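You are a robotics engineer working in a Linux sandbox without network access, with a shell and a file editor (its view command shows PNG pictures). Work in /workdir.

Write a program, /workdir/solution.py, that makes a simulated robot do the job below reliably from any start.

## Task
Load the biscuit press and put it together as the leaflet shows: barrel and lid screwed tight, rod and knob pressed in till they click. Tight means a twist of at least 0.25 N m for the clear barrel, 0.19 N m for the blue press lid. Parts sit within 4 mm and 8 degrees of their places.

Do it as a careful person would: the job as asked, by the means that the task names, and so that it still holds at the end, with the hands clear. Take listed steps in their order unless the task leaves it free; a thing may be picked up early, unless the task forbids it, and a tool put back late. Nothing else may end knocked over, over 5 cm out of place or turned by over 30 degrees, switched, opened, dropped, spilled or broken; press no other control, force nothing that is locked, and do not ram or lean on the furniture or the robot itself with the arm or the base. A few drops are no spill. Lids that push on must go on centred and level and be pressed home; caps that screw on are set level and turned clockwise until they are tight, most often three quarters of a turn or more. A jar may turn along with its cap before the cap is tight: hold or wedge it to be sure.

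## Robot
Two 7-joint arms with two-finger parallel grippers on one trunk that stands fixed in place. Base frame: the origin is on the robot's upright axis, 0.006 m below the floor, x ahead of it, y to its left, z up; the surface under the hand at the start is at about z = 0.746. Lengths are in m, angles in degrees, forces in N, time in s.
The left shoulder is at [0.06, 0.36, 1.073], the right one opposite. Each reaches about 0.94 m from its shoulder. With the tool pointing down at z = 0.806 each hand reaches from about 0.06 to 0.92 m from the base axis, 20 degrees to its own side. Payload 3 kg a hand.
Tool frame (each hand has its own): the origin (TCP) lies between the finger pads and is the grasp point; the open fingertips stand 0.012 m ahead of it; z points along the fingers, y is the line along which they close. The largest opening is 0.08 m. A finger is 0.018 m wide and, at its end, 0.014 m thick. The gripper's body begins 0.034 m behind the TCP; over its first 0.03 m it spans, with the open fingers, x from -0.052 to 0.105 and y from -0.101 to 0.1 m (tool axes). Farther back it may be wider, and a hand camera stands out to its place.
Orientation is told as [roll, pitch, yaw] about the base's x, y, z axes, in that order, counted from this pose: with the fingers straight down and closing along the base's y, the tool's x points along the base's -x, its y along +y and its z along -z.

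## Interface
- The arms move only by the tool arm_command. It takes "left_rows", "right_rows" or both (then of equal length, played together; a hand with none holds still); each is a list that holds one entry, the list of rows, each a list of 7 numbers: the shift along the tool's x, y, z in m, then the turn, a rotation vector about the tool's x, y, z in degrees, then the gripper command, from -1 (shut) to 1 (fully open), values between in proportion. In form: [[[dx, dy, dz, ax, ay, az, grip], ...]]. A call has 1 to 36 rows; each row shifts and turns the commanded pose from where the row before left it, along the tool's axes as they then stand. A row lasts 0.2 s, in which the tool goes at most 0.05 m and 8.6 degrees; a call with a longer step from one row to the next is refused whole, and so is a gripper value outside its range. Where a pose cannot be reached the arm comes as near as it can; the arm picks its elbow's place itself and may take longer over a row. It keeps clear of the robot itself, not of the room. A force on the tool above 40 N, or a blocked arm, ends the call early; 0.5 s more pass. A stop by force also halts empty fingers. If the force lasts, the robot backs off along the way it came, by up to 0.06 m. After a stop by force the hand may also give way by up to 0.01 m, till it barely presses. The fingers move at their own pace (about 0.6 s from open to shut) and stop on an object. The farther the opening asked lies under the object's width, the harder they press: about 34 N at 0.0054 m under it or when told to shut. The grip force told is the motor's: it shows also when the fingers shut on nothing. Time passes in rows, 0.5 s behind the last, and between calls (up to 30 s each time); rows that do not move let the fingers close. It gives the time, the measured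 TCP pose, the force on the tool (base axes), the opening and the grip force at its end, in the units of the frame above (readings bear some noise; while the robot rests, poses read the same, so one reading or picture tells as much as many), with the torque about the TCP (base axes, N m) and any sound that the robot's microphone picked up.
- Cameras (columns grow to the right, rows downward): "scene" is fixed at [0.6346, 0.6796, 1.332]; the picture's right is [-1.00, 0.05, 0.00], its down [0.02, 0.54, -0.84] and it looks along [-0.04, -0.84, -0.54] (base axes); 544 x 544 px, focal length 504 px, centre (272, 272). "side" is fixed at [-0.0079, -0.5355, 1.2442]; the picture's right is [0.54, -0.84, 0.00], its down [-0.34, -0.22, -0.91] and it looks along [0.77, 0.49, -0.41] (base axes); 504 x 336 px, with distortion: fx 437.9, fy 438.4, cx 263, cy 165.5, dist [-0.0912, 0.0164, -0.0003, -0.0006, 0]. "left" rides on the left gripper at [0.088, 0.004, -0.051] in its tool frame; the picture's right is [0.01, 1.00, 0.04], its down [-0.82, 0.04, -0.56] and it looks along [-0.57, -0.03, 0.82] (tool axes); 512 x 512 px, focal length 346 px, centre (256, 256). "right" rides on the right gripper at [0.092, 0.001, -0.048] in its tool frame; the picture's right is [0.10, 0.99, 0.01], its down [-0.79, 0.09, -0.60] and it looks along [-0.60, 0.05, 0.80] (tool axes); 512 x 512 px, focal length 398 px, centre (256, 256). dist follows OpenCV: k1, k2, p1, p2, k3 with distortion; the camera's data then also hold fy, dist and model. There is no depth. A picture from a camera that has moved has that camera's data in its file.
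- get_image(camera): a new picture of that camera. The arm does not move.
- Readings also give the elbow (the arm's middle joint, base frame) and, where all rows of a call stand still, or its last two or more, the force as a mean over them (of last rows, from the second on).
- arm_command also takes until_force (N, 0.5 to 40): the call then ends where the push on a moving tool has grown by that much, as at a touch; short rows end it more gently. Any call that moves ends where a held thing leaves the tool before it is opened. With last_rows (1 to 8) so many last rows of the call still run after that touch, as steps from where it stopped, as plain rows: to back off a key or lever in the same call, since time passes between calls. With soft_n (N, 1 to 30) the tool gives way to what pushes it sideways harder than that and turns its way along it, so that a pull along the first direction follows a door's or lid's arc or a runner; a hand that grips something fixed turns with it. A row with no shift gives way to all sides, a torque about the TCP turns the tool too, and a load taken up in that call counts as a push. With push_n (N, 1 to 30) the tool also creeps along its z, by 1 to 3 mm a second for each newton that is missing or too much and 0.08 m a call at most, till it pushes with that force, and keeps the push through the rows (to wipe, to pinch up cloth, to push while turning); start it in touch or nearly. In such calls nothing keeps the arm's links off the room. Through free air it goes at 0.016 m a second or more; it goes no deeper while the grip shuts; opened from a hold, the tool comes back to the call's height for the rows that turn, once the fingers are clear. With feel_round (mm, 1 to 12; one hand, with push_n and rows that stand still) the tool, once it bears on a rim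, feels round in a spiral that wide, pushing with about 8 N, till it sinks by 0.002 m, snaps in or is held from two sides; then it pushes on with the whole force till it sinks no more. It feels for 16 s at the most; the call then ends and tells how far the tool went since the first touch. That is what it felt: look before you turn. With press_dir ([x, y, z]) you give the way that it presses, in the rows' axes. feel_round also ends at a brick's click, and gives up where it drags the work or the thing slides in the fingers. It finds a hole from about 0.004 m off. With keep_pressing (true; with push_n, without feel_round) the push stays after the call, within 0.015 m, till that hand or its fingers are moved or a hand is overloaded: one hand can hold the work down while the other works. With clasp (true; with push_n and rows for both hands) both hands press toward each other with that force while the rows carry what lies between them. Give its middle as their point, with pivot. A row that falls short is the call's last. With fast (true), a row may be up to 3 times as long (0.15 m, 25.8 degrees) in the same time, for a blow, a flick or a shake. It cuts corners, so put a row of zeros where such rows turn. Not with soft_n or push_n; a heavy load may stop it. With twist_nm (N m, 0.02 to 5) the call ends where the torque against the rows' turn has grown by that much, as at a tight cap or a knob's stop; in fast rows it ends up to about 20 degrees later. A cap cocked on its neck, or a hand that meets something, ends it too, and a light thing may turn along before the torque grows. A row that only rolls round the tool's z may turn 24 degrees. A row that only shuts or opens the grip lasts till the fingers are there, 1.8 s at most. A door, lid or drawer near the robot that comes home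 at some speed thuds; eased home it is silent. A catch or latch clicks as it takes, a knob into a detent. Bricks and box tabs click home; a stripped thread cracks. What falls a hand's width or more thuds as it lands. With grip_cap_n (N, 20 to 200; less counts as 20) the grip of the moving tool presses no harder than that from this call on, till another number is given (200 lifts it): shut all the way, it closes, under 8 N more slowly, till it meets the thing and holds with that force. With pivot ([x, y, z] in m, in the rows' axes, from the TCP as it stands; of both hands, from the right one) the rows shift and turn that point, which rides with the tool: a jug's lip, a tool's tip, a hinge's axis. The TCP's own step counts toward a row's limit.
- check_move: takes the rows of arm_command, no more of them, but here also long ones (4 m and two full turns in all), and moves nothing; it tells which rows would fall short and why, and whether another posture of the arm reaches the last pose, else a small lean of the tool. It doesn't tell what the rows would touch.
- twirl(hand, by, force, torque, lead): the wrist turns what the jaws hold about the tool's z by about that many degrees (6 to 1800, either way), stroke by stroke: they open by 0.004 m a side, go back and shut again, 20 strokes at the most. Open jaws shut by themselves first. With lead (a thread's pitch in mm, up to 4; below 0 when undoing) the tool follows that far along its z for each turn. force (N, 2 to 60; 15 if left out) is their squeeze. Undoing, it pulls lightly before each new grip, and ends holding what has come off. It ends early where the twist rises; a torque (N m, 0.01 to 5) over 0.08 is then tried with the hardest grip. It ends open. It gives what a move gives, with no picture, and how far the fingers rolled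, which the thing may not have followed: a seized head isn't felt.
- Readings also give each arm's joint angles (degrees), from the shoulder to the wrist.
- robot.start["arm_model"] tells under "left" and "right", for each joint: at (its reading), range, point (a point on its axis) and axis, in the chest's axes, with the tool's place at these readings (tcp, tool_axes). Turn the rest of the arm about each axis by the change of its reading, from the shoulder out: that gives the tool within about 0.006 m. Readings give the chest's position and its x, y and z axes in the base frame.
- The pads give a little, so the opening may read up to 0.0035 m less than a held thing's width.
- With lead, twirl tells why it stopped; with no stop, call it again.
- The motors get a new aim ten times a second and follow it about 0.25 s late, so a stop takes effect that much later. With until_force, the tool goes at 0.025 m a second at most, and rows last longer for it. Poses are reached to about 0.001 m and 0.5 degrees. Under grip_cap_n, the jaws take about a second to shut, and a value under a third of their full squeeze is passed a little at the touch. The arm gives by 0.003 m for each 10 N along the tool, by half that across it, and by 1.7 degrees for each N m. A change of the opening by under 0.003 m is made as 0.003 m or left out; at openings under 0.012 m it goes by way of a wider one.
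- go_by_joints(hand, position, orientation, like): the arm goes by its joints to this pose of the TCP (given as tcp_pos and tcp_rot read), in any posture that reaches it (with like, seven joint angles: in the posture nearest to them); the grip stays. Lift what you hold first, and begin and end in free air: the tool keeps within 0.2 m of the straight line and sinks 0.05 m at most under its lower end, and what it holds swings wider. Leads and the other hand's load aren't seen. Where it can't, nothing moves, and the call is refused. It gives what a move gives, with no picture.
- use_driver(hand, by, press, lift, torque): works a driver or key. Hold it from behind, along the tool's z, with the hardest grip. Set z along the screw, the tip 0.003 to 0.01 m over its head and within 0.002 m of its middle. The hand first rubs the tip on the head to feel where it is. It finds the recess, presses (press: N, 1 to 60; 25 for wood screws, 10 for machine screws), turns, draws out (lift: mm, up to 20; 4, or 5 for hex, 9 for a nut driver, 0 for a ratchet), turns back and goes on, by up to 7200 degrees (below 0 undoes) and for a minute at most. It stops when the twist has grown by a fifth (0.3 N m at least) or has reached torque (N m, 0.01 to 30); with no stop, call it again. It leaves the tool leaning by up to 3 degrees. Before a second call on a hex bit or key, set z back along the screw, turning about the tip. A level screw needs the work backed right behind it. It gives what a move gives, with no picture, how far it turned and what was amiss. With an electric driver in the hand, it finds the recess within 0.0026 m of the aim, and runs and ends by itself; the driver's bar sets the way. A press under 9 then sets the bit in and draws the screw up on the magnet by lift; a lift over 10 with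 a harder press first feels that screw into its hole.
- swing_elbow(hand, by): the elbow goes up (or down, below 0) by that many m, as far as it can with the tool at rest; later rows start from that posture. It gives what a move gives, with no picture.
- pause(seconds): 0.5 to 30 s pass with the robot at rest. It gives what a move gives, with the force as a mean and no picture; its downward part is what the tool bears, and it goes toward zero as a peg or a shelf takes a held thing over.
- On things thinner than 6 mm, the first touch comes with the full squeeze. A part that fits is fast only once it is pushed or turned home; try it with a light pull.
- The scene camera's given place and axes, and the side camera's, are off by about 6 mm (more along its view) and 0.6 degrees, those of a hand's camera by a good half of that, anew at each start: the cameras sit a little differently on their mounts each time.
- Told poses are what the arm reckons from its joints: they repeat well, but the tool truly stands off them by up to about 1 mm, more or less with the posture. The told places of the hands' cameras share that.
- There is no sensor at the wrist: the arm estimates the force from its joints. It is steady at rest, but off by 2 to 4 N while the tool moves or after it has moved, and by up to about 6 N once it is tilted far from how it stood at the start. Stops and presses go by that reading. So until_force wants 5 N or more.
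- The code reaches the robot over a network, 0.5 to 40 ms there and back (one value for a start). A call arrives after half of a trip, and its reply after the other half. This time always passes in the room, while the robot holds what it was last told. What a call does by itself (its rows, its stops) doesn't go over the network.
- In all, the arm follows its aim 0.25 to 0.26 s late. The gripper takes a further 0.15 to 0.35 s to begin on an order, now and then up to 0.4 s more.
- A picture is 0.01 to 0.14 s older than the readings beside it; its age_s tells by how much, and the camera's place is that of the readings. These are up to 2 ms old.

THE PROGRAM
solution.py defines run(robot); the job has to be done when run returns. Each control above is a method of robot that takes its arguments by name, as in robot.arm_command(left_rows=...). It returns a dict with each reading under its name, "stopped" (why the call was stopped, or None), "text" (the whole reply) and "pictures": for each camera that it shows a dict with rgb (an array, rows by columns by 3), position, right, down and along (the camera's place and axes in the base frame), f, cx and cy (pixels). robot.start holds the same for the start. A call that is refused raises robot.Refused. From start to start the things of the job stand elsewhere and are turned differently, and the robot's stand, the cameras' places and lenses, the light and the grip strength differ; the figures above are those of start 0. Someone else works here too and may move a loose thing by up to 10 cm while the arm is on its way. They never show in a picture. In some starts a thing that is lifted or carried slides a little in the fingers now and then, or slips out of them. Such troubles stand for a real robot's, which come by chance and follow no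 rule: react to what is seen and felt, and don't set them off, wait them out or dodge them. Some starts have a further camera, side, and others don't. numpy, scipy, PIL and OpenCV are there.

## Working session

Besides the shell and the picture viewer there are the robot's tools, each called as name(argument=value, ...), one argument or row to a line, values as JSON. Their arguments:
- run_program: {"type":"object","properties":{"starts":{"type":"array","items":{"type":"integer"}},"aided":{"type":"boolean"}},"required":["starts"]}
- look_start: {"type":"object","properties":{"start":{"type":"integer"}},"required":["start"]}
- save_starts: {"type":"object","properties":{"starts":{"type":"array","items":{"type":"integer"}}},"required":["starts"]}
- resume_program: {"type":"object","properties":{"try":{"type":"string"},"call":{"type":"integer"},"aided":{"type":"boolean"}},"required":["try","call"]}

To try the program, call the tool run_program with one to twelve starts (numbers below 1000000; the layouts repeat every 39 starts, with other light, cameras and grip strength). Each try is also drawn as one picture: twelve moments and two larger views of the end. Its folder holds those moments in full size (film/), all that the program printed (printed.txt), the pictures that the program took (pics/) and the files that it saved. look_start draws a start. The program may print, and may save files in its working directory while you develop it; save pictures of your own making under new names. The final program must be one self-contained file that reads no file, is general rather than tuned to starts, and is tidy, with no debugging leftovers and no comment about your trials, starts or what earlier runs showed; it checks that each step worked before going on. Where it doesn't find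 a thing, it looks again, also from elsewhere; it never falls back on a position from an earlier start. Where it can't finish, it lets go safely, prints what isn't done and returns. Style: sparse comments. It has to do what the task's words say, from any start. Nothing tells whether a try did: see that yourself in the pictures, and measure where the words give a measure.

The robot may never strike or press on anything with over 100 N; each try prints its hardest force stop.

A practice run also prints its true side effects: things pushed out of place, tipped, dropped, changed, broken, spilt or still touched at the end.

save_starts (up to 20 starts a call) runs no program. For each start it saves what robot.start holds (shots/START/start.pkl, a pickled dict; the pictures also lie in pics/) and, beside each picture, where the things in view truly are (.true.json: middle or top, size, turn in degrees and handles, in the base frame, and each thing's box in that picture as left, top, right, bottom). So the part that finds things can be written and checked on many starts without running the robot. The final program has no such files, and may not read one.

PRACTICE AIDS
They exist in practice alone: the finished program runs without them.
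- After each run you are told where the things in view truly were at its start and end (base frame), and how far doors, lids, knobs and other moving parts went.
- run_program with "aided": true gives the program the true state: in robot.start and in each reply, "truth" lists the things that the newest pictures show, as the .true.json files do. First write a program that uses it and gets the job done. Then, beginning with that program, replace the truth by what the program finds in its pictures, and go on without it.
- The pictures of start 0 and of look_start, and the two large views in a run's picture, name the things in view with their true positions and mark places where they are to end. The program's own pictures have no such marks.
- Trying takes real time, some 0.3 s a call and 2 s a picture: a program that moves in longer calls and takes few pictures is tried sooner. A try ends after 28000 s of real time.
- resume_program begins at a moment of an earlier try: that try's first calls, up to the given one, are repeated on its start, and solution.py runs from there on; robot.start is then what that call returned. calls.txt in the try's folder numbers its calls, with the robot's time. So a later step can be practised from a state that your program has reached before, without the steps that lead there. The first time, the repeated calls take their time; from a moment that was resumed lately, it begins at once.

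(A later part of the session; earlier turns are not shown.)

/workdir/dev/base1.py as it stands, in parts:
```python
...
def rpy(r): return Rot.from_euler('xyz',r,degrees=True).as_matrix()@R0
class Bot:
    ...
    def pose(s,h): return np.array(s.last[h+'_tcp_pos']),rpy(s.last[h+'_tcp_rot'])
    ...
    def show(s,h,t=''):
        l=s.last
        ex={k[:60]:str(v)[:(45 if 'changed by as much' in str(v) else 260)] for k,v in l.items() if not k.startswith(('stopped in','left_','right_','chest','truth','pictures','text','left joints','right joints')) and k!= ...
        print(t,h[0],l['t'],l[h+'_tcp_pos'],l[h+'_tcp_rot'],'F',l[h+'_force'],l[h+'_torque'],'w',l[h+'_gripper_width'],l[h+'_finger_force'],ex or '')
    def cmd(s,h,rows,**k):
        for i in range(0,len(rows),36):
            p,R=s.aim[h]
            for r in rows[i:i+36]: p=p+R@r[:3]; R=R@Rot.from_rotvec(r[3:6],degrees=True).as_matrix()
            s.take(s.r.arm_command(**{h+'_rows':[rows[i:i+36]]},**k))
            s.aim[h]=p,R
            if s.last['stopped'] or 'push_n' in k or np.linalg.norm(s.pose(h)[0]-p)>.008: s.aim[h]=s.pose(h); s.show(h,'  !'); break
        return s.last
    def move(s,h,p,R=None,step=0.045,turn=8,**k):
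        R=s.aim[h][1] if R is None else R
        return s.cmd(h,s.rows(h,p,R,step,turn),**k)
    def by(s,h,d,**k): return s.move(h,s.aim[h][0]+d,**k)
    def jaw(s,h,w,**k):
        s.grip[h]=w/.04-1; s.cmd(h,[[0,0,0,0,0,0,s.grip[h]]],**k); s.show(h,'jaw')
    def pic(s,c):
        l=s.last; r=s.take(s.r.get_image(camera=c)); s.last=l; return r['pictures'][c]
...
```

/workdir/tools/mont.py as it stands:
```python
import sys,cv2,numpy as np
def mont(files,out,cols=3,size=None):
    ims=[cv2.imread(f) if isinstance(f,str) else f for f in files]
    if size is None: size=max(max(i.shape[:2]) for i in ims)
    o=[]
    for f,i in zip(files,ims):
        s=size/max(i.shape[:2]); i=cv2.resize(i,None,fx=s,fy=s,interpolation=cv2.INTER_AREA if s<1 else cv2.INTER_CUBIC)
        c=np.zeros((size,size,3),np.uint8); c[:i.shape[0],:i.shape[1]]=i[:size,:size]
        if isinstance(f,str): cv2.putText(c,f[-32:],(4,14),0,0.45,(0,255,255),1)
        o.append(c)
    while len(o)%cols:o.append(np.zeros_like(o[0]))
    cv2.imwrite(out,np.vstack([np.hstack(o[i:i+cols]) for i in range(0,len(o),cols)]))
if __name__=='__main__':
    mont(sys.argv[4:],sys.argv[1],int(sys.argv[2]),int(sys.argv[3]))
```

resume_program(
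  try="007_start16",
  call=88,
  aided=true,
)

```text
start 16: the program ran to its end; ended at 146 s after 20 calls; force stops 0; side effects: none; picture: runs/008_start16/film.png
truly, at the start (base frame, m): press foot middle [0.724, 0.113, 0.751], turned -169.0 degrees; star disc middle [0.715, 0.332, 0.771], turned 99.0 degrees; chilled dough log middle [0.577, 0.252, 0.779], turned 159.0 degrees; white piston middle [0.751, -0.004, 0.753], turned 1.0 degrees; red dosing collar middle [0.818, 0.127, 0.748], turned 150.0 degrees; black cross handle middle [0.611, -0.076, 0.746], turned 46.0 degrees; clear barrel middle [0.62, 0.064, 0.763], turned 179.0 degrees; piston rod middle [0.71, 0.259, 0.789], turned 79.0 degrees; blue press lid middle [0.625, -0.228, 0.752], turned -152.0 degrees; blue end knob middle [0.846, 0.197, 0.748], turned 145.0 degrees; parts holder middle [0.711, 0.299, 0.754], turned -92.0 degrees; biscuit chimney middle [0.73, 0.545, 0.757], turned -101.0 degrees
truly, at the end (base frame, m): press foot middle [0.504, -0.033, 0.751], turned 72.0 degrees; star disc middle [0.504, -0.033, 0.752], turned -1.0 degrees; chilled dough log middle [0.577, 0.252, 0.779], turned 159.0 degrees; white piston middle [0.751, -0.004, 0.753], turned 1.0 degrees; red dosing collar middle [0.818, 0.127, 0.748], turned 150.0 degrees; black cross handle middle [0.611, -0.076, 0.746], turned 46.0 degrees; clear barrel middle [0.504, -0.033, 0.804], turned 168.0 degrees; piston rod middle [0.71, 0.259, 0.789], turned 79.0 degrees; blue press lid middle [0.625, -0.228, 0.752], turned -152.0 degrees; blue end knob middle [0.846, 0.197, 0.748], turned 145.0 degrees; parts holder middle [0.711, 0.299, 0.754], turned -92.0 degrees
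2] F [-3.0, 0.5, 10.4] [0.17, 0.03, 0.02] w 0.0475 40.1 
      barrel 19.0 [0.754, 0.856] foot 179.0 [0.501, -0.03, 0.751] rel 200.0
  ! l 124.8 [0.5011, -0.0303, 0.8372] [0.0, -0.2, 10.1] F [-1.3, 1.3, 8.7] [0.11, 0.13, 0.06] w 0.0475 39.6 
      barrel -1.0 [0.754, 0.855] foot 179.0 [0.501, -0.03, 0.751] rel 180.0
  ! l 126.1 [0.5011, -0.0303, 0.8372] [0.0, -0.2, -9.9] F [-1.7, 1.6, 9.7] [-0.1, 0.09, -0.03] w 0.0475 39.4 
      barrel -21.0 [0.754, 0.855] foot 179.0 [0.501, -0.03, 0.751] rel 160.0
  ! l 127.5 [0.5012, -0.0304, 0.837] [0.0, -0.2, -30.0] F [0.4, 1.0, 10.1] [0.04, 0.07, 0.07] w 0.0475 39.9 
      barrel -41.0 [0.754, 0.855] foot 179.0 [0.501, -0.03, 0.751] rel 140.0
  ! l 128.8 [0.5014, -0.0305, 0.8369] [0.0, -0.2, -49.9] F [-3.6, 0.1, 11.2] [0.0, -0.04, 0.07] w 0.0475 40.2 
      barrel -61.0 [0.754, 0.855] foot 179.0 [0.501, -0.03, 0.751] rel 120.0
  ! l 130.1 [0.5014, -0.0305, 0.8367] [0.0, -0.2, -70.0] F [-1.6, 0.2, 9.6] [-0.16, 0.27, 0.11] w 0.0475 39.7 
      barrel -81.0 [0.754, 0.855] foot 179.0 [0.501, -0.03, 0.751] rel 100.0
  ! l 131.4 [0.5011, -0.0315, 0.8367] [0.1, -0.1, -89.9] F [-0.4, -1.6, 9.7] [-0.13, 0.1, 0.07] w 0.0475 39.4 
      barrel -101.0 [0.754, 0.855] foot 160.0 [0.501, -0.031, 0.751] rel 99.0
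  ! l 133.6 [0.5017, -0.0322, 0.8365] [0.3, 0.0, -104.6] F [-2.5, -1.2, 19.9] [-0.06, 0.37, 0.15] w 0.0475 39.8 
      barrel -116.0 [0.754, 0.855] foot 147.0 [0.502, -0.032, 0.751] rel 97.0
  ! l 135.7 [0.503, -0.0323, 0.8367] [0.4, 0.0, -119.4] F [-1.6, 0.0, 21.1] [-0.12, -0.1, 0.17] w 0.0475 39.3 
      barrel -131.0 [0.754, 0.855] foot 132.0 [0.503, -0.032, 0.751] rel 97.0
  ! l 137.8 [0.5038, -0.0336, 0.836] [0.7, 0.2, -134.3] F [-3.1, -1.8, 31.1] [0.02, 0.13, 0.37] w 0.0475 39.5 
      barrel -146.0 [0.754, 0.855] foot 118.0 [0.504, -0.033, 0.751] rel 96.0
  ! l 139.9 [0.5036, -0.0334, 0.8358] [0.7, 0.4, -149.4] F [0.3, -2.7, 27.5] [0.04, 0.14, 0.24] w 0.0475 39.7 
      barrel -161.0 [0.754, 0.855] foot 103.0 [0.504, -0.033, 0.751] rel 96.0
  ! l 142.1 [0.5037, -0.0335, 0.8355] [0.6, 0.5, -164.4] F [1.6, -2.9, 30.1] [0.08, 0.25, 0.4] w 0.0475 39.2 
      barrel -176.0 [0.754, 0.855] foot 87.0 [0.504, -0.033, 0.751] rel 97.0
  ! l 144.2 [0.5037, -0.0332, 0.8353] [0.5, 0.7, -179.3] F [-1.4, -1.3, 29.7] [0.18, 0.01, 0.4] w 0.0475 39.7 
      barrel 168.0 [0.754, 0.855] foot 73.0 [0.504, -0.033, 0.751] rel 95.0
jaw l 145.8 [0.5038, -0.0331, 0.8352] [0.5, 0.7, -179.4] F [-1.0, -0.5, -1.7] [-0.03, -0.04, 0.0] w 0.0603 0.0
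```

```bash
cd /workdir
cat dev/base1.py > solution.py; cat >> solution.py <<'E'
def run(robot):
    b=Bot(robot); h='left'; g='right'; zt=.738
    D=lambda y: rpy([0,0,y])
    def tr(): print('      barrel',b.T['barrel']['yaw'],b.T['barrel']['foot_top_z'],'foot',b.T['foot']['yaw'],b.T['foot']['centre'],'rel',(b.T['barrel']['yaw']-b.T['foot']['yaw'])%360)
    A=np.array([.5038,-.0331,zt])
    b.cmd(h,[[0,0,-.04,0,0,0,.5]]); b.aim[h]=b.pose(h); b.show(h)
    b.move(h,A+Z*.14,D(-90)); b.move(h,A+Z*.14,D(-20)); b.move(h,A+Z*.1); b.jaw(h,0); b.move(h,A+Z*.25); b.show(h)
    R=rpy([0,-85,70]); f=A+Z*.162
    b.move(g,f-R[:,2]*.12+Z*.08,R); b.show(g); print(b.last['right_joint angles'],b.last['right_elbow'])
    b.move(g,f-R[:,2]*.08,R); b.move(g,f,R,step=.01); b.show(g); print(b.last['right_joint angles'],b.last['right_elbow']); b.pic('scene'); b.pic('side'); b.pic(g)
    b.jaw(g,0); b.show(h); tr()
    for i in range(30):
        b.cmd(h,[[0,0,0,0,0,1,-1]]*2+[[0,0,0,0,0,0,-1]]*2); l=b.last
        print(i,l['left_tcp_rot'],l['left_torque'],l['right_tcp_rot'],l['right_torque'],b.T['barrel']['yaw'],b.T['foot']['yaw'],[ (k,v) for k,v in l.items() if 'sound' in k or 'hear' in k], l['stopped'] or '')
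    print(l['text'])
E
```

```text
(no output)
```

resume_program(
  try="008_start16",
  call=108,
  aided=true,
)

```text
start 16: the program ran to its end; ended at 206 s after 43 calls; force stops 0; side effects: pr foot is still touched; pr barrel is still touched; picture: runs/009_start16/film.png
truly, at the start (base frame, m): press foot middle [0.724, 0.113, 0.751], turned -169.0 degrees; star disc middle [0.715, 0.332, 0.771], turned 99.0 degrees; chilled dough log middle [0.577, 0.252, 0.779], turned 159.0 degrees; white piston middle [0.751, -0.004, 0.753], turned 1.0 degrees; red dosing collar middle [0.818, 0.127, 0.748], turned 150.0 degrees; black cross handle middle [0.611, -0.076, 0.746], turned 46.0 degrees; clear barrel middle [0.62, 0.064, 0.763], turned 179.0 degrees; piston rod middle [0.71, 0.259, 0.789], turned 79.0 degrees; blue press lid middle [0.625, -0.228, 0.752], turned -152.0 degrees; blue end knob middle [0.846, 0.197, 0.748], turned 145.0 degrees; parts holder middle [0.711, 0.299, 0.754], turned -92.0 degrees; biscuit chimney middle [0.73, 0.545, 0.757], turned -101.0 degrees
truly, at the end (base frame, m): press foot middle [0.504, -0.032, 0.901], turned 27.0 degrees; star disc middle [0.504, -0.032, 0.902], turned -48.0 degrees; chilled dough log middle [0.577, 0.252, 0.779], turned 159.0 degrees; white piston middle [0.751, -0.004, 0.753], turned 1.0 degrees; red dosing collar middle [0.818, 0.127, 0.748], turned 150.0 degrees; black cross handle middle [0.611, -0.076, 0.746], turned 46.0 degrees; clear barrel middle [0.505, -0.032, 0.954], turned 116.0 degrees; piston rod middle [0.71, 0.259, 0.789], turned 79.0 degrees; blue press lid middle [0.625, -0.228, 0.752], turned -152.0 degrees; blue end knob middle [0.846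, 0.197, 0.748], turned 145.0 degrees; parts holder middle [0.711, 0.299, 0.754], turned -92.0 degrees
 [0.16, -0.02, 0.13] 148.0 57.0 [] 
13 [0.2, 0.5, -49.0] [0.08, -0.09, 0.51] [3.3, -85.4, 66.1] [0.1, -0.07, 0.02] 146.0 55.0 [] 
14 [0.4, 0.5, -50.0] [0.05, 0.0, 0.73] [2.5, -85.4, 66.2] [0.15, -0.18, -0.21] 145.0 54.0 [] 
15 [0.2, 0.5, -51.5] [0.0, -0.23, 1.43] [3.9, -85.2, 64.1] [0.02, 0.06, -1.15] 144.0 53.0 [] 
16 [0.3, 0.5, -53.8] [0.13, -0.01, 1.07] [2.2, -85.0, 66.1] [0.03, -0.06, -0.77] 142.0 51.0 [] 
17 [0.2, 0.4, -55.6] [-0.02, 0.1, 1.25] [2.7, -85.1, 65.4] [0.11, -0.06, -0.95] 140.0 50.0 [] 
18 [0.3, 0.5, -57.5] [-0.13, -0.08, 1.32] [3.1, -85.0, 64.9] [0.04, -0.04, -0.98] 138.0 48.0 [] 
19 [0.2, 0.4, -59.7] [0.16, 0.06, 1.05] [3.1, -85.1, 65.2] [0.15, -0.17, -0.78] 136.0 46.0 [] 
20 [0.3, 0.6, -62.0] [0.11, -0.22, 1.05] [3.6, -85.1, 64.7] [-0.05, -0.11, -0.61] 135.0 45.0 [] 
21 [0.3, 0.6, -64.0] [0.0, -0.1, 0.96] [2.2, -85.0, 66.4] [-0.04, -0.12, -0.48] 133.0 43.0 [] 
22 [0.2, 0.5, -65.9] [0.08, 0.13, 0.91] [2.3, -85.0, 66.4] [0.04, -0.1, -0.48] 131.0 41.0 [] 
23 [0.0, 0.3, -68.1] [-0.01, 0.08, 0.81] [2.0, -85.1, 66.8] [0.01, -0.09, -0.46] 129.0 39.0 [] 
24 [0.0, 0.4, -70.0] [-0.16, -0.05, 0.8] [2.6, -85.1, 66.3] [-0.01, -0.08, -0.41] 127.0 37.0 [] 
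25 [0.0, 0.5, -72.2] [0.06, 0.02, 0.69] [4.1, -85.1, 64.9] [0.05, -0.07, -0.33] 125.0 35.0 [] 
26 [-0.1, 0.4, -73.7] [0.03, -0.08, 0.96] [4.1, -85.3, 64.3] [0.23, -0.25, -0.63] 123.0 34.0 [] 
27 [-0.1, 0.3, -76.8] [0.19, -0.28, 0.33] [3.2, -85.0, 66.4] [0.11, -0.03, -0.1] 120.0 31.0 [] 
28 [-0.1, 0.2, -78.9] [-0.14, -0.07, 0.19] [2.8, -85.0, 67.0] [0.05, 0.03, 0.08] 118.0 29.0 [] 
29 [-0.3, 0.1, -80.7] [-0.09, -0.08, 0.17] [4.2, -85.2, 65.6] [0.04, -0.06, 0.15] 116.0 27.0 [] 
t: 205.6
left_tcp_pos: [0.5047, -0.0333, 0.9879]
left_tcp_rot: [-0.3, 0.1, -80.7]
left_force: [-2.7, 2.3, -2.8]
left_mean force: [-2.72, 1.25, -2.97]
left_torque: [-0.09, -0.08, 0.17]
left_gripper_width: 0.0472
left_finger_force: 36.7
left_joint angles: [29.5, 13.3, 12.6, 114.4, -3.4, 53.0, -36.9]
left_elbow: [0.1819, 0.27, 1.362]
right_tcp_pos: [0.5038, -0.0336, 0.8998]
right_tcp_rot: [4.2, -85.2, 65.6]
right_force: [3.0, -2.0, -0.7]
right_mean force: [3.19, -0.96, -0.62]
right_torque: [0.04, -0.06, 0.15]
right_gripper_width: 0.057
right_finger_force: 35.1
right_joint angles: [122.6, -99.5, -115.1, 145.8, -27.5, -21.9, -86.3]
right_elbow: [0.2879, -0.5779, 0.986]
left joints allow a turn about the tool's z of: [200.0, -160.0]
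chest position: [0.0001, 0.0, 1.0729]
chest axes: [[1.0, 0.0, 0.0], [0.0, 1.0, 0.0], [0.0, 0.0, 1.0]]
```

```bash
cd /workdir; d=$(ls -d runs/*/|tail -1); head -42 $d/printed.txt | cut -c1-300; tail -1 $d/calls.txt; python3 tools/mont.py /tmp/m.png 3 500 $(ls $d/pics/*png | tail -n 3)
```

```text
  ! l 146.5 [0.4996, -0.0299, 0.8599] [0.0, 0.2, -179.9] F [-0.4, -0.8, -2.0] [0.04, 0.05, -0.07] w 0.0603 0.1 
 l 146.5 [0.4996, -0.0299, 0.8599] [0.0, 0.2, -179.9] F [-0.4, -0.8, -2.0] [0.04, 0.05, -0.07] w 0.0603 0.1 
jaw l 154.3 [0.5046, -0.0327, 0.8377] [0.1, 0.3, -20.4] F [-1.4, -1.5, -1.8] [0.0, -0.09, 0.0] w 0.048 39.9 
 l 155.6 [0.5051, -0.0329, 0.9873] [0.1, 0.4, -20.3] F [-1.6, 0.0, -3.4] [-0.09, -0.09, -0.07] w 0.048 39.2 
 r 159.7 [0.4626, -0.1463, 0.9915] [-0.5, -84.8, 70.6] F [1.4, -1.2, 0.3] [-0.07, -0.12, 0.41] w 0.0799 0.1 
[93.6, -89.5, -98.7, 165.4, 7.9, -9.5, -105.5] [0.1621, -0.6699, 1.0629]
 r 164.0 [0.5038, -0.0327, 0.8999] [-0.8, -84.8, 70.9] F [0.3, -0.3, 1.1] [-0.16, -0.09, 0.33] w 0.0799 0.0 
[122.8, -98.8, -115.0, 145.7, -27.3, -21.7, -86.3] [0.2889, -0.5769, 0.9899]
jaw r 165.8 [0.5038, -0.0329, 0.8999] [2.2, -85.0, 67.9] F [1.8, 1.3, 0.5] [-0.04, -0.01, 0.22] w 0.0582 39.8 
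 l 165.8 [0.5046, -0.0337, 0.9878] [-0.1, 0.4, -20.4] F [-2.0, -1.2, -3.1] [-0.11, 0.04, -0.17] w 0.048 40.1 
      barrel 168.0 [0.904, 1.006] foot 73.0 [0.504, -0.034, 0.902] rel 95.0
0 [-0.1, 0.3, -21.4] [-0.26, 0.08, 0.25] [1.8, -85.0, 67.5] [-0.03, -0.05, -0.13] 167.0 72.0 [] 
1 [-0.2, 0.3, -23.6] [-0.04, -0.13, 0.49] [2.3, -85.0, 66.5] [-0.06, -0.15, -0.4] 165.0 71.0 [] 
2 [-0.1, 0.4, -25.8] [-0.11, -0.1, 0.75] [2.9, -85.1, 65.8] [0.13, -0.12, -0.6] 163.0 70.0 [] 
3 [0.0, 0.5, -28.5] [-0.29, -0.01, 0.72] [4.8, -85.2, 64.3] [-0.07, -0.08, -0.4] 162.0 70.0 [] 
4 [0.1, 0.4, -30.3] [-0.16, -0.11, 0.69] [2.9, -85.2, 65.9] [-0.06, -0.09, -0.31] 162.0 69.0 [] 
5 [-0.1, 0.3, -32.2] [-0.17, -0.08, 0.78] [2.1, -85.1, 67.0] [-0.27, 0.02, -0.45] 162.0 70.0 [] 
6 [-0.2, 0.5, -34.5] [-0.48, 0.0, 0.83] [2.9, -85.2, 65.9] [0.06, -0.05, -0.3] 161.0 68.0 [] 
7 [-0.3, 0.4, -36.3] [-0.39, 0.0, 0.72] [2.4, -85.1, 66.5] [-0.09, -0.08, -0.39] 159.0 67.0 [] 
8 [-0.6, 0.3, -38.4] [-0.45, 0.36, 0.76] [1.4, -85.3, 67.5] [0.13, -0.22, -0.35] 157.0 65.0 [] 
9 [-0.7, 0.1, -39.8] [-0.5, 0.24, 1.15] [0.3, -85.2, 68.1] [-0.11, -0.27, -0.78] 155.0 64.0 [] 
10 [-0.1, 0.2, -43.1] [-0.12, 0.11, 0.34] [1.6, -85.2, 68.1] [-0.21, -0.01, 0.05] 152.0 61.0 [] 
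11 [-0.1, 0.4, -45.0] [-0.08, 0.15, 0.3] [3.6, -85.3, 66.0] [0.03, -0.13, 0.22] 150.0 59.0 [] 
12 [0.1, 0.5, -47.2] [-0.04, -0.12, 0.38] [3.9, -85.4, 65.8] [0.16, -0.02, 0.13] 148.0 57.0 [] 
13 [0.2, 0.5, -49.0] [0.08, -0.09, 0.51] [3.3, -85.4, 66.1] [0.1, -0.07, 0.02] 146.0 55.0 [] 
14 [0.4, 0.5, -50.0] [0.05, 0.0, 0.73] [2.5, -85.4, 66.2] [0.15, -0.18, -0.21] 145.0 54.0 [] 
15 [0.2, 0.5, -51.5] [0.0, -0.23, 1.43] [3.9, -85.2, 64.1] [0.02, 0.06, -1.15] 144.0 53.0 [] 
16 [0.3, 0.5, -53.8] [0.13, -0.01, 1.07] [2.2, -85.0, 66.1] [0.03, -0.06, -0.77] 142.0 51.0 [] 
17 [0.2, 0.4, -55.6] [-0.02, 0.1, 1.25] [2.7, -85.1, 65.4] [0.11, -0.06, -0.95] 140.0 50.0 [] 
18 [0.3, 0.5, -57.5] [-0.13, -0.08, 1.32] [3.1, -85.0, 64.9] [0.04, -0.04, -0.98] 138.0 48.0 [] 
19 [0.2, 0.4, -59.7] [0.16, 0.06, 1.05] [3.1, -85.1, 65.2] [0.15, -0.17, -0.78] 136.0 46.0 [] 
20 [0.3, 0.6, -62.0] [0.11, -0.22, 1.05] [3.6, -85.1, 64.7] [-0.05, -0.11, -0.61] 135.0 45.0 [] 
21 [0.3, 0.6, -64.0] [0.0, -0.1, 0.96] [2.2, -85.0, 66.4] [-0.04, -0.12, -0.48] 133.0 43.0 [] 
22 [0.2, 0.5, -65.9] [0.08, 0.13, 0.91] [2.3, -85.0, 66.4] [0.04, -0.1, -0.48] 131.0 41.0 [] 
23 [0.0, 0.3, -68.1] [-0.01, 0.08, 0.81] [2.0, -85.1, 66.8] [0.01, -0.09, -0.46] 129.0 39.0 [] 
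24 [0.0, 0.4, -70.0] [-0.16, -0.05, 0.8] [2.6, -85.1, 66.3] [-0.01, -0.08, -0.41] 127.0 37.0 [] 
25 [0.0, 0.5, -72.2] [0.06, 0.02, 0.69] [4.1, -85.1, 64.9] [0.05, -0.07, -0.33] 125.0 35.0 [] 
26 [-0.1, 0.4, -73.7] [0.03, -0.08, 0.96] [4.1, -85.3, 64.3] [0.23, -0.25, -0.63] 123.0 34.0 [] 
27 [-0.1, 0.3, -76.8] [0.19, -0.28, 0.33] [3.2, -85.0, 66.4] [0.11, -0.03, -0.1] 120.0 31.0 [] 
28 [-0.1, 0.2, -78.9] [-0.14, -0.07, 0.19] [2.8, -85.0, 67.0] [0.05, 0.03, 0.08] 118.0 29.0 [] 
29 [-0.3, 0.1, -80.7] [-0.09, -0.08, 0.17] [4.2, -85.2, 65.6] [0.04, -0.06, 0.15] 116.0 27.0 [] 
t: 205.6
151 205.6 s arm_command
```

View /tmp/m.png

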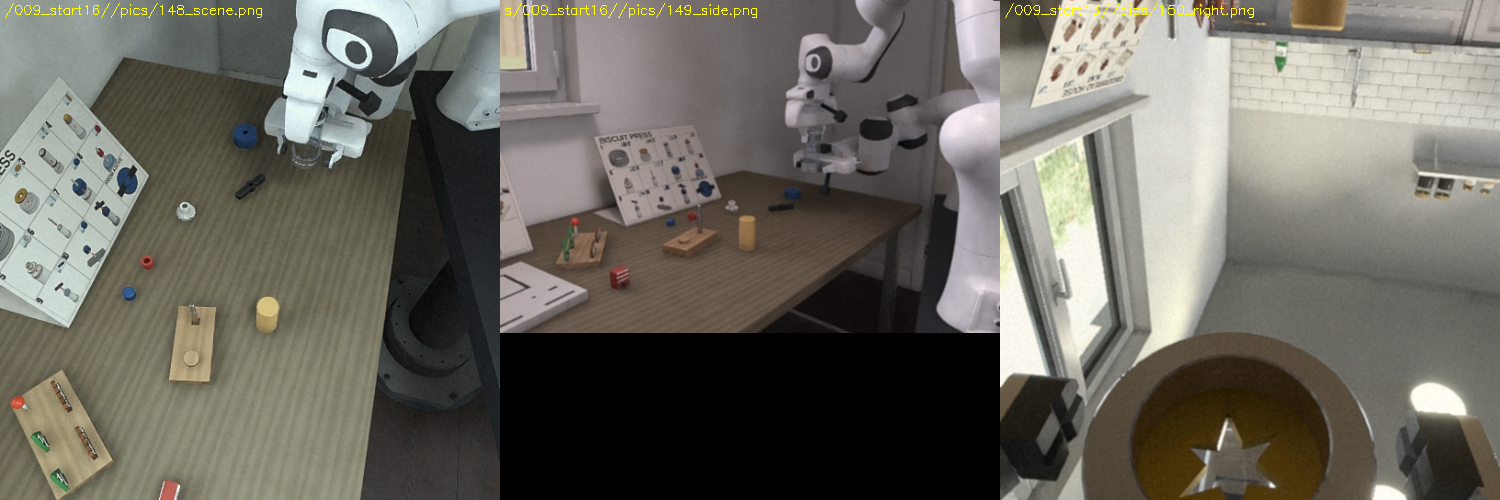

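```bash
cd /workdir
cat dev/base1.py > solution.py; cat >> solution.py <<'E'
def run(robot):
    b=Bot(robot); h='left'; g='right'; zt=.738
    D=lambda y: rpy([0,0,y])
    A=np.array([.5038,-.0331,zt])
    b.cmd(h,[[0,0,-.04,0,0,0,.5]]); b.aim[h]=b.pose(h); b.jaw(h,.07)
    b.move(h,A+Z*.14,D(-110)); b.move(h,A+Z*.1); b.jaw(h,0); b.jaw(h,.07); b.move(h,A+Z*.1,D(-20)); b.jaw(h,0); b.jaw(h,.07); b.move(h,A+Z*.2); b.pic(h)
    def pick(n,dz,w,up,y=(-110,-20),**k):
        c=b.c(n); c[2]=b.T[n]['foot_top_z'][1]
        b.move(h,[*b.aim[h][0][:2],zt+up]); b.move(h,[*c[:2],zt+up],D(y[0])); b.jaw(h,w); b.move(h,c+Z*.06); b.pic(h); b.move(h,c+Z*dz)
        if y[0]!=y[1]: b.jaw(h,0,**k); b.jaw(h,w); b.move(h,c+Z*dz,D(y[1]))
        b.jaw(h,0,**k); b.move(h,[*c[:2],zt+up]); b.move(h,A+Z*up,D(-20)); b.tr(n)
    pick('dough',-.004,.06,.23,grip_cap_n=20); b.move(h,A+Z*.205); b.pic(h); b.move(h,A+Z*.133,until_force=6,step=.003); b.show(h); b.jaw(h,.06); b.move(h,A+Z*.2); b.pic(h); b.tr('dough','barrel')
    pick('piston',.002,.05,.17,grip_cap_n=200); b.move(h,A+Z*.155); b.pic(h); b.move(h,A+Z*.125,until_force=6,step=.002); b.show(h); b.jaw(h,.05); b.move(h,A+Z*.2); b.pic(h); b.tr('piston')
    pick('rod',-.014,.04,.23,y=(-20,-20)); b.move(h,A+Z*.212); b.pic(h); b.move(h,A+Z*.17,until_force=6,step=.001); b.show(h); b.tr('rod','piston'); b.pic(h)
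    for i in range(9): b.by(h,-Z*.0015); b.show(h); b.tr('rod')
    b.by(h,Z*.008); b.jaw(h,.04); b.move(h,A+Z*.27); b.pic(h); b.tr('rod','piston','dough','foot')
E
```

```text
(no output)
```

resume_program(
  try="008_start16",
  call=108,
  aided=true,
)

```text
start 16: the program ran to its end; ended at 240 s after 73 calls; force stops 0; side effects: none; picture: runs/010_start16/film.png
truly, at the start (base frame, m): press foot middle [0.724, 0.113, 0.751], turned -169.0 degrees; star disc middle [0.715, 0.332, 0.771], turned 99.0 degrees; chilled dough log middle [0.577, 0.252, 0.779], turned 159.0 degrees; white piston middle [0.751, -0.004, 0.753], turned 1.0 degrees; red dosing collar middle [0.818, 0.127, 0.748], turned 150.0 degrees; black cross handle middle [0.611, -0.076, 0.746], turned 46.0 degrees; clear barrel middle [0.62, 0.064, 0.763], turned 179.0 degrees; piston rod middle [0.71, 0.259, 0.789], turned 79.0 degrees; blue press lid middle [0.625, -0.228, 0.752], turned -152.0 degrees; blue end knob middle [0.846, 0.197, 0.748], turned 145.0 degrees; parts holder middle [0.711, 0.299, 0.754], turned -92.0 degrees; biscuit chimney middle [0.73, 0.545, 0.757], turned -101.0 degrees
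truly, at the end (base frame, m): press foot middle [0.504, -0.033, 0.751], turned 72.0 degrees; star disc middle [0.504, -0.033, 0.752], turned 0.0 degrees; chilled dough log middle [0.502, -0.032, 0.794], turned 159.0 degrees; white piston middle [0.504, -0.032, 0.848], turned -1.0 degrees; red dosing collar middle [0.818, 0.127, 0.748], turned 150.0 degrees; black cross handle middle [0.611, -0.076, 0.746], turned 46.0 degrees; clear barrel middle [0.504, -0.033, 0.804], turned 168.0 degrees; piston rod middle [0.504, -0.032, 0.894], turned 81.0 degrees; blue press lid middle [0.625, -0.228, 0.752], turned -152.0 degrees; blue end knob middle [0.846, 0.197, 0.748], turned 145.0 degrees
1, 0.2593, 0.9671] [0.0, 0.3, -20.1] F [-1.8, -1.3, 0.9] [0.0, 0.01, 0.09] w 0.0399 0.0 
jaw l 219.2 [0.7098, 0.2591, 0.822] [0.0, 0.0, -20.1] F [-0.9, 0.5, 0.9] [-0.14, -0.09, 0.02] w 0.008 40.0 
   T rod [0.504, -0.032, 0.935] 80.0 0 [0.889, 0.982] 
  ! l 230.0 [0.5039, -0.0325, 0.9244] [0.0, 0.1, -20.1] F [-0.1, -0.6, 1.2] [0.01, 0.18, -0.01] w 0.0078 40.5 {'stopped': 'stopped in row 30 (left hand): the force on t'}
 l 230.0 [0.5039, -0.0325, 0.9244] [0.0, 0.1, -20.1] F [-0.1, -0.6, 1.2] [0.01, 0.18, -0.01] w 0.0078 40.5 {'stopped': 'stopped in row 30 (left hand): the force on t'}
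   T rod [0.504, -0.032, 0.891] 81.0 0 [0.845, 0.938] 
   T piston [0.504, -0.032, 0.846] -2.0 0 [0.832, 0.86] 
 l 230.7 [0.5037, -0.0328, 0.9237] [0.0, 0.1, -20.1] F [-0.9, -0.8, 2.7] [0.05, 0.12, -0.01] w 0.0078 40.2 
   T rod [0.504, -0.033, 0.891] 81.0 0 [0.844, 0.937] 
 l 231.5 [0.5038, -0.0326, 0.9221] [0.0, 0.1, -20.1] F [-1.8, -1.4, 5.0] [0.11, -0.04, 0.02] w 0.0078 39.9 
   T rod [0.504, -0.033, 0.889] 81.0 0 [0.843, 0.936] 
 l 232.2 [0.5039, -0.0327, 0.9198] [0.0, 0.1, -20.1] F [-1.3, -1.8, 2.5] [0.09, 0.01, 0.03] w 0.0078 39.7 
   T rod [0.504, -0.033, 0.887] 81.0 0 [0.84, 0.934] 
 l 232.9 [0.5038, -0.0327, 0.9185] [0.0, 0.1, -20.1] F [-1.0, -1.7, 2.8] [0.03, 0.04, 0.04] w 0.0078 40.1 
   T rod [0.504, -0.033, 0.886] 81.0 0 [0.839, 0.932] 
 l 233.7 [0.5037, -0.0325, 0.9174] [0.0, 0.1, -20.1] F [-1.6, -2.0, 2.3] [0.04, -0.09, 0.06] w 0.0078 40.1 
   T rod [0.504, -0.033, 0.885] 81.0 0 [0.838, 0.931] 
 l 234.4 [0.5037, -0.0327, 0.916] [0.0, 0.1, -20.1] F [-1.2, -2.3, 2.9] [0.06, -0.03, 0.05] w 0.0078 39.9 
   T rod [0.504, -0.033, 0.883] 81.0 0 [0.837, 0.93] 
 l 235.1 [0.5038, -0.0326, 0.9148] [0.0, 0.1, -20.1] F [-1.7, -2.2, 4.2] [0.07, -0.05, 0.05] w 0.0078 40.2 
   T rod [0.504, -0.033, 0.882] 81.0 0 [0.835, 0.929] 
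 l 235.8 [0.5038, -0.0327, 0.9133] [0.0, 0.1, -20.1] F [-1.5, -1.9, 4.4] [0.07, -0.04, 0.06] w 0.0078 39.5 
   T rod [0.504, -0.033, 0.881] 81.0 0 [0.834, 0.927] 
 l 236.6 [0.504, -0.0327, 0.9124] [0.0, 0.1, -20.1] F [-1.5, -0.8, 5.3] [-0.03, 0.01, 0.05] w 0.0078 40.1 
   T rod [0.504, -0.033, 0.88] 81.0 0 [0.833, 0.926] 
jaw l 238.8 [0.504, -0.032, 0.9191] [0.0, 0.1, -20.1] F [-0.7, -0.3, -2.2] [-0.09, -0.04, 0.07] w 0.0399 0.1 
   T rod [0.504, -0.032, 0.894] 81.0 0 [0.847, 0.941] 
   T piston [0.504, -0.032, 0.848] -1.0 0 [0.834, 0.862] 
   T dough [0.502, -0.032, 0.794] 159.0 0 [0.753, 0.834] 
   T foot [0.504, -0.033, 0.751] 72.0 0 [0.738, 0.764]
```

```bash
cd /workdir; d=$(ls -d runs/*/|tail -1); head -38 $d/printed.txt | cut -c1-300; tail -1 $d/calls.txt; python3 tools/mont.py /tmp/m.png 4 400 $(ls $d/pics/*png | tail -n 11)
```

```text
  ! l 146.5 [0.4996, -0.0299, 0.8599] [0.0, 0.2, -179.9] F [-0.4, -0.8, -2.0] [0.04, 0.05, -0.07] w 0.0603 0.1 
jaw l 147.5 [0.4997, -0.0296, 0.8598] [0.0, 0.2, -179.9] F [-0.3, -0.6, -1.6] [0.02, 0.05, -0.06] w 0.0704 0.1 
jaw l 152.4 [0.504, -0.0333, 0.8375] [-0.2, 0.1, -110.2] F [-1.8, -1.1, -0.8] [0.0, -0.1, 0.04] w 0.0482 40.1 
jaw l 153.5 [0.504, -0.0333, 0.8375] [-0.2, 0.1, -110.1] F [-1.9, -1.0, -0.7] [-0.03, -0.12, 0.03] w 0.0701 0.1 
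jaw l 158.2 [0.5044, -0.0331, 0.8375] [0.2, 0.1, -20.1] F [-0.5, -2.0, -2.2] [0.1, 0.04, 0.03] w 0.0482 40.4 
jaw l 159.3 [0.5044, -0.0331, 0.8375] [0.2, 0.1, -20.1] F [-0.4, -2.2, -2.2] [0.13, 0.05, 0.06] w 0.0701 0.1 
jaw l 165.1 [0.5786, 0.2519, 0.9683] [-0.3, 0.2, -110.3] F [-1.4, 0.0, -0.2] [-0.11, -0.13, -0.03] w 0.0601 0.1 
jaw l 168.9 [0.5776, 0.2515, 0.8147] [-0.3, 0.2, -110.3] F [-2.5, -1.3, 0.2] [0.07, -0.16, 0.07] w 0.0302 10.6 
jaw l 170.1 [0.5776, 0.2515, 0.8147] [-0.3, 0.2, -110.3] F [-2.9, -1.1, 0.2] [0.05, -0.2, 0.06] w 0.0596 0.0 
jaw l 175.3 [0.5781, 0.2515, 0.8148] [-0.1, 0.2, -20.0] F [-2.2, 0.5, 0.1] [-0.21, -0.15, 0.1] w 0.0273 9.9 
   T dough [0.504, -0.033, 0.931] 159.0 0 [0.89, 0.971] 
 l 185.4 [0.5046, -0.0325, 0.8695] [0.1, 0.3, -20.3] F [-0.7, 0.1, -0.4] [-0.14, 0.06, 0.14] w 0.0144 19.0 
jaw l 186.7 [0.5045, -0.0328, 0.8697] [0.1, 0.3, -20.3] F [-0.9, 0.3, -0.6] [-0.13, 0.01, 0.12] w 0.0601 0.1 
   T dough [0.504, -0.032, 0.794] 159.0 0 [0.754, 0.835] 
   T barrel [0.504, -0.033, 0.804] 168.0 0 [0.754, 0.855] 
jaw l 192.4 [0.752, -0.0046, 0.9065] [-0.2, -0.2, -110.1] F [-2.3, -0.2, 0.2] [-0.06, -0.16, 0.04] w 0.05 0.0 
jaw l 196.3 [0.7514, -0.0044, 0.7668] [-0.2, -0.2, -110.1] F [-1.7, 0.4, -1.0] [-0.1, -0.09, 0.02] w 0.02 39.5 
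jaw l 197.4 [0.7513, -0.0046, 0.7668] [-0.2, -0.2, -110.1] F [-1.0, -0.8, -0.5] [-0.01, -0.04, 0.03] w 0.05 0.1 
jaw l 202.2 [0.7516, -0.0048, 0.7672] [0.1, 0.2, -20.1] F [-1.1, -0.8, -1.4] [-0.05, -0.03, 0.06] w 0.0199 40.6 
   T piston [0.504, -0.033, 0.892] 1.0 0 [0.878, 0.907] 
  ! l 209.8 [0.5045, -0.0333, 0.8672] [0.1, 0.2, -20.0] F [-1.5, -2.5, -1.8] [0.08, -0.04, -0.04] w 0.0199 39.8 {'stopped': 'stopped in row 15 (left hand): the force on t'}
 l 209.8 [0.5045, -0.0333, 0.8672] [0.1, 0.2, -20.0] F [-1.5, -2.5, -1.8] [0.08, -0.04, -0.04] w 0.0199 39.8 {'stopped': 'stopped in row 15 (left hand): the force on t'}
jaw l 211.1 [0.5045, -0.0332, 0.8671] [0.1, 0.2, -20.0] F [-1.2, -2.7, -1.5] [0.14, 0.0, -0.05] w 0.0498 0.1 
   T piston [0.505, -0.033, 0.849] -2.0 0 [0.835, 0.863] 
jaw l 216.1 [0.71, 0.2593, 0.9671] [0.0, 0.3, -20.1] F [-1.8, -1.3, 0.9] [0.0, 0.01, 0.09] w 0.0399 0.0 
jaw l 219.2 [0.7098, 0.2591, 0.822] [0.0, 0.0, -20.1] F [-0.9, 0.5, 0.9] [-0.14, -0.09, 0.02] w 0.008 40.0 
   T rod [0.504, -0.032, 0.935] 80.0 0 [0.889, 0.982] 
  ! l 230.0 [0.5039, -0.0325, 0.9244] [0.0, 0.1, -20.1] F [-0.1, -0.6, 1.2] [0.01, 0.18, -0.01] w 0.0078 40.5 {'stopped': 'stopped in row 30 (left hand): the force on t'}
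 l 230.0 [0.5039, -0.0325, 0.9244] [0.0, 0.1, -20.1] F [-0.1, -0.6, 1.2] [0.01, 0.18, -0.01] w 0.0078 40.5 {'stopped': 'stopped in row 30 (left hand): the force on t'}
   T rod [0.504, -0.032, 0.891] 81.0 0 [0.845, 0.938] 
   T piston [0.504, -0.032, 0.846] -2.0 0 [0.832, 0.86] 
 l 230.7 [0.5037, -0.0328, 0.9237] [0.0, 0.1, -20.1] F [-0.9, -0.8, 2.7] [0.05, 0.12, -0.01] w 0.0078 40.2 
   T rod [0.504, -0.033, 0.891] 81.0 0 [0.844, 0.937] 
 l 231.5 [0.5038, -0.0326, 0.9221] [0.0, 0.1, -20.1] F [-1.8, -1.4, 5.0] [0.11, -0.04, 0.02] w 0.0078 39.9 
   T rod [0.504, -0.033, 0.889] 81.0 0 [0.843, 0.936] 
 l 232.2 [0.5039, -0.0327, 0.9198] [0.0, 0.1, -20.1] F [-1.3, -1.8, 2.5] [0.09, 0.01, 0.03] w 0.0078 39.7 
   T rod [0.504, -0.033, 0.887] 81.0 0 [0.84, 0.934] 
 l 232.9 [0.5038, -0.0327, 0.9185] [0.0, 0.1, -20.1] F [-1.0, -1.7, 2.8] [0.03, 0.04, 0.04] w 0.0078 40.1 
181 239.8 s get_image
```

View /tmp/m.png

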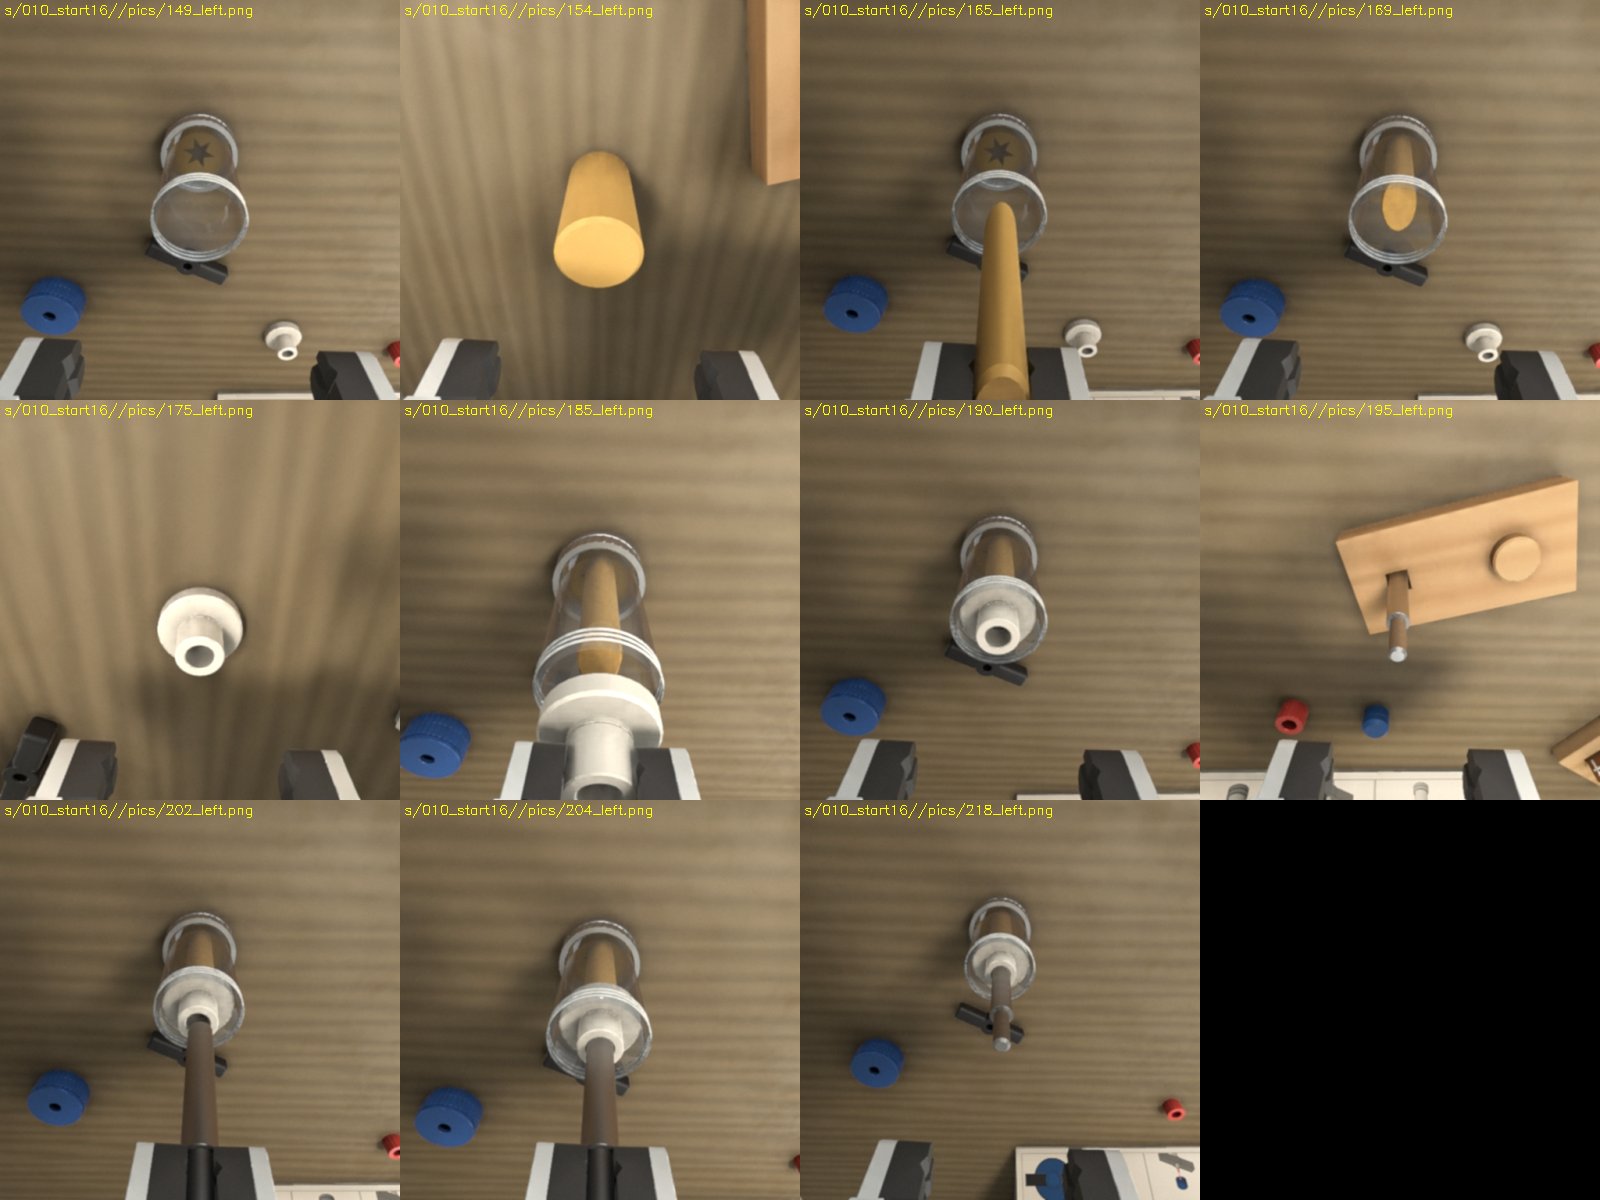

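```bash
cd /workdir
cat dev/base1.py > solution.py; cat >> solution.py <<'E'
def run(robot):
    b=Bot(robot); h='left'; g='right'; zt=.738
    D=lambda y: rpy([0,0,y])
    show=b.show; b.show=lambda *a:0
    A=np.array([.5038,-.0331,zt])
    b.cmd(h,[[0,0,-.04,0,0,0,.5]]); b.aim[h]=b.pose(h); b.jaw(h,.07)
    b.move(h,A+Z*.14,D(-110)); b.move(h,A+Z*.2)
    def pick(n,dz,w,up,y=(-110,-20),**k):
        c=b.c(n); c[2]=b.T[n]['foot_top_z'][1]
        b.move(h,[*b.aim[h][0][:2],zt+up]); b.move(h,[*c[:2],zt+up],D(y[0])); b.jaw(h,w); b.move(h,c+Z*dz)
        if y[0]!=y[1]: b.jaw(h,0,**k); b.jaw(h,w); b.move(h,c+Z*dz,D(y[1]))
        if n=='dough':
            for w in (.045,.0415,.0385,.0355): b.jaw(h,w); show(h,w)
        else: b.jaw(h,0,**k)
        b.move(h,[*c[:2],zt+up],step=.025); b.move(h,A+Z*up,D(-20),step=.025); b.tr(n); show(h)
    pick('dough',-.008,.06,.23,y=(-20,-20)); b.move(h,A+Z*.205); b.pic(h); b.move(h,A+Z*.133,until_force=6,step=.003); b.jaw(h,.06); b.move(h,A+Z*.2); b.pic(h); b.tr('dough','barrel')
    pick('piston',.002,.05,.17,grip_cap_n=200); b.move(h,A+Z*.155); b.move(h,A+Z*.125,until_force=6,step=.002); b.jaw(h,.05); b.move(h,A+Z*.2); b.pic(h); b.tr('piston')
    pick('rod',-.014,.04,.23,y=(-20,-20)); b.move(h,A+Z*.212); b.move(h,A+Z*.19,step=.002)
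    for i in range(20):
        b.by(h,-Z*.003); l=b.last; print(l['left_tcp_pos'][2],l['left_force'][2],[b.T[n]['foot_top_z'] for n in('rod','piston','dough')],[x for x in l['text'].split('\n') if not x.startswith(('left','right','chest','t:'))])
        if l['left_force'][2]>28 or 'click' in l['text']: break
    b.pic(h)
    b.by(h,Z*.003*(i+1),step=.003); b.jaw(h,.04); b.move(h,A+Z*.27); b.pic(h); b.tr('rod','piston','dough','foot'); print(b.T['dough']); b.pic('side')
E
```

```text
(no output)
```

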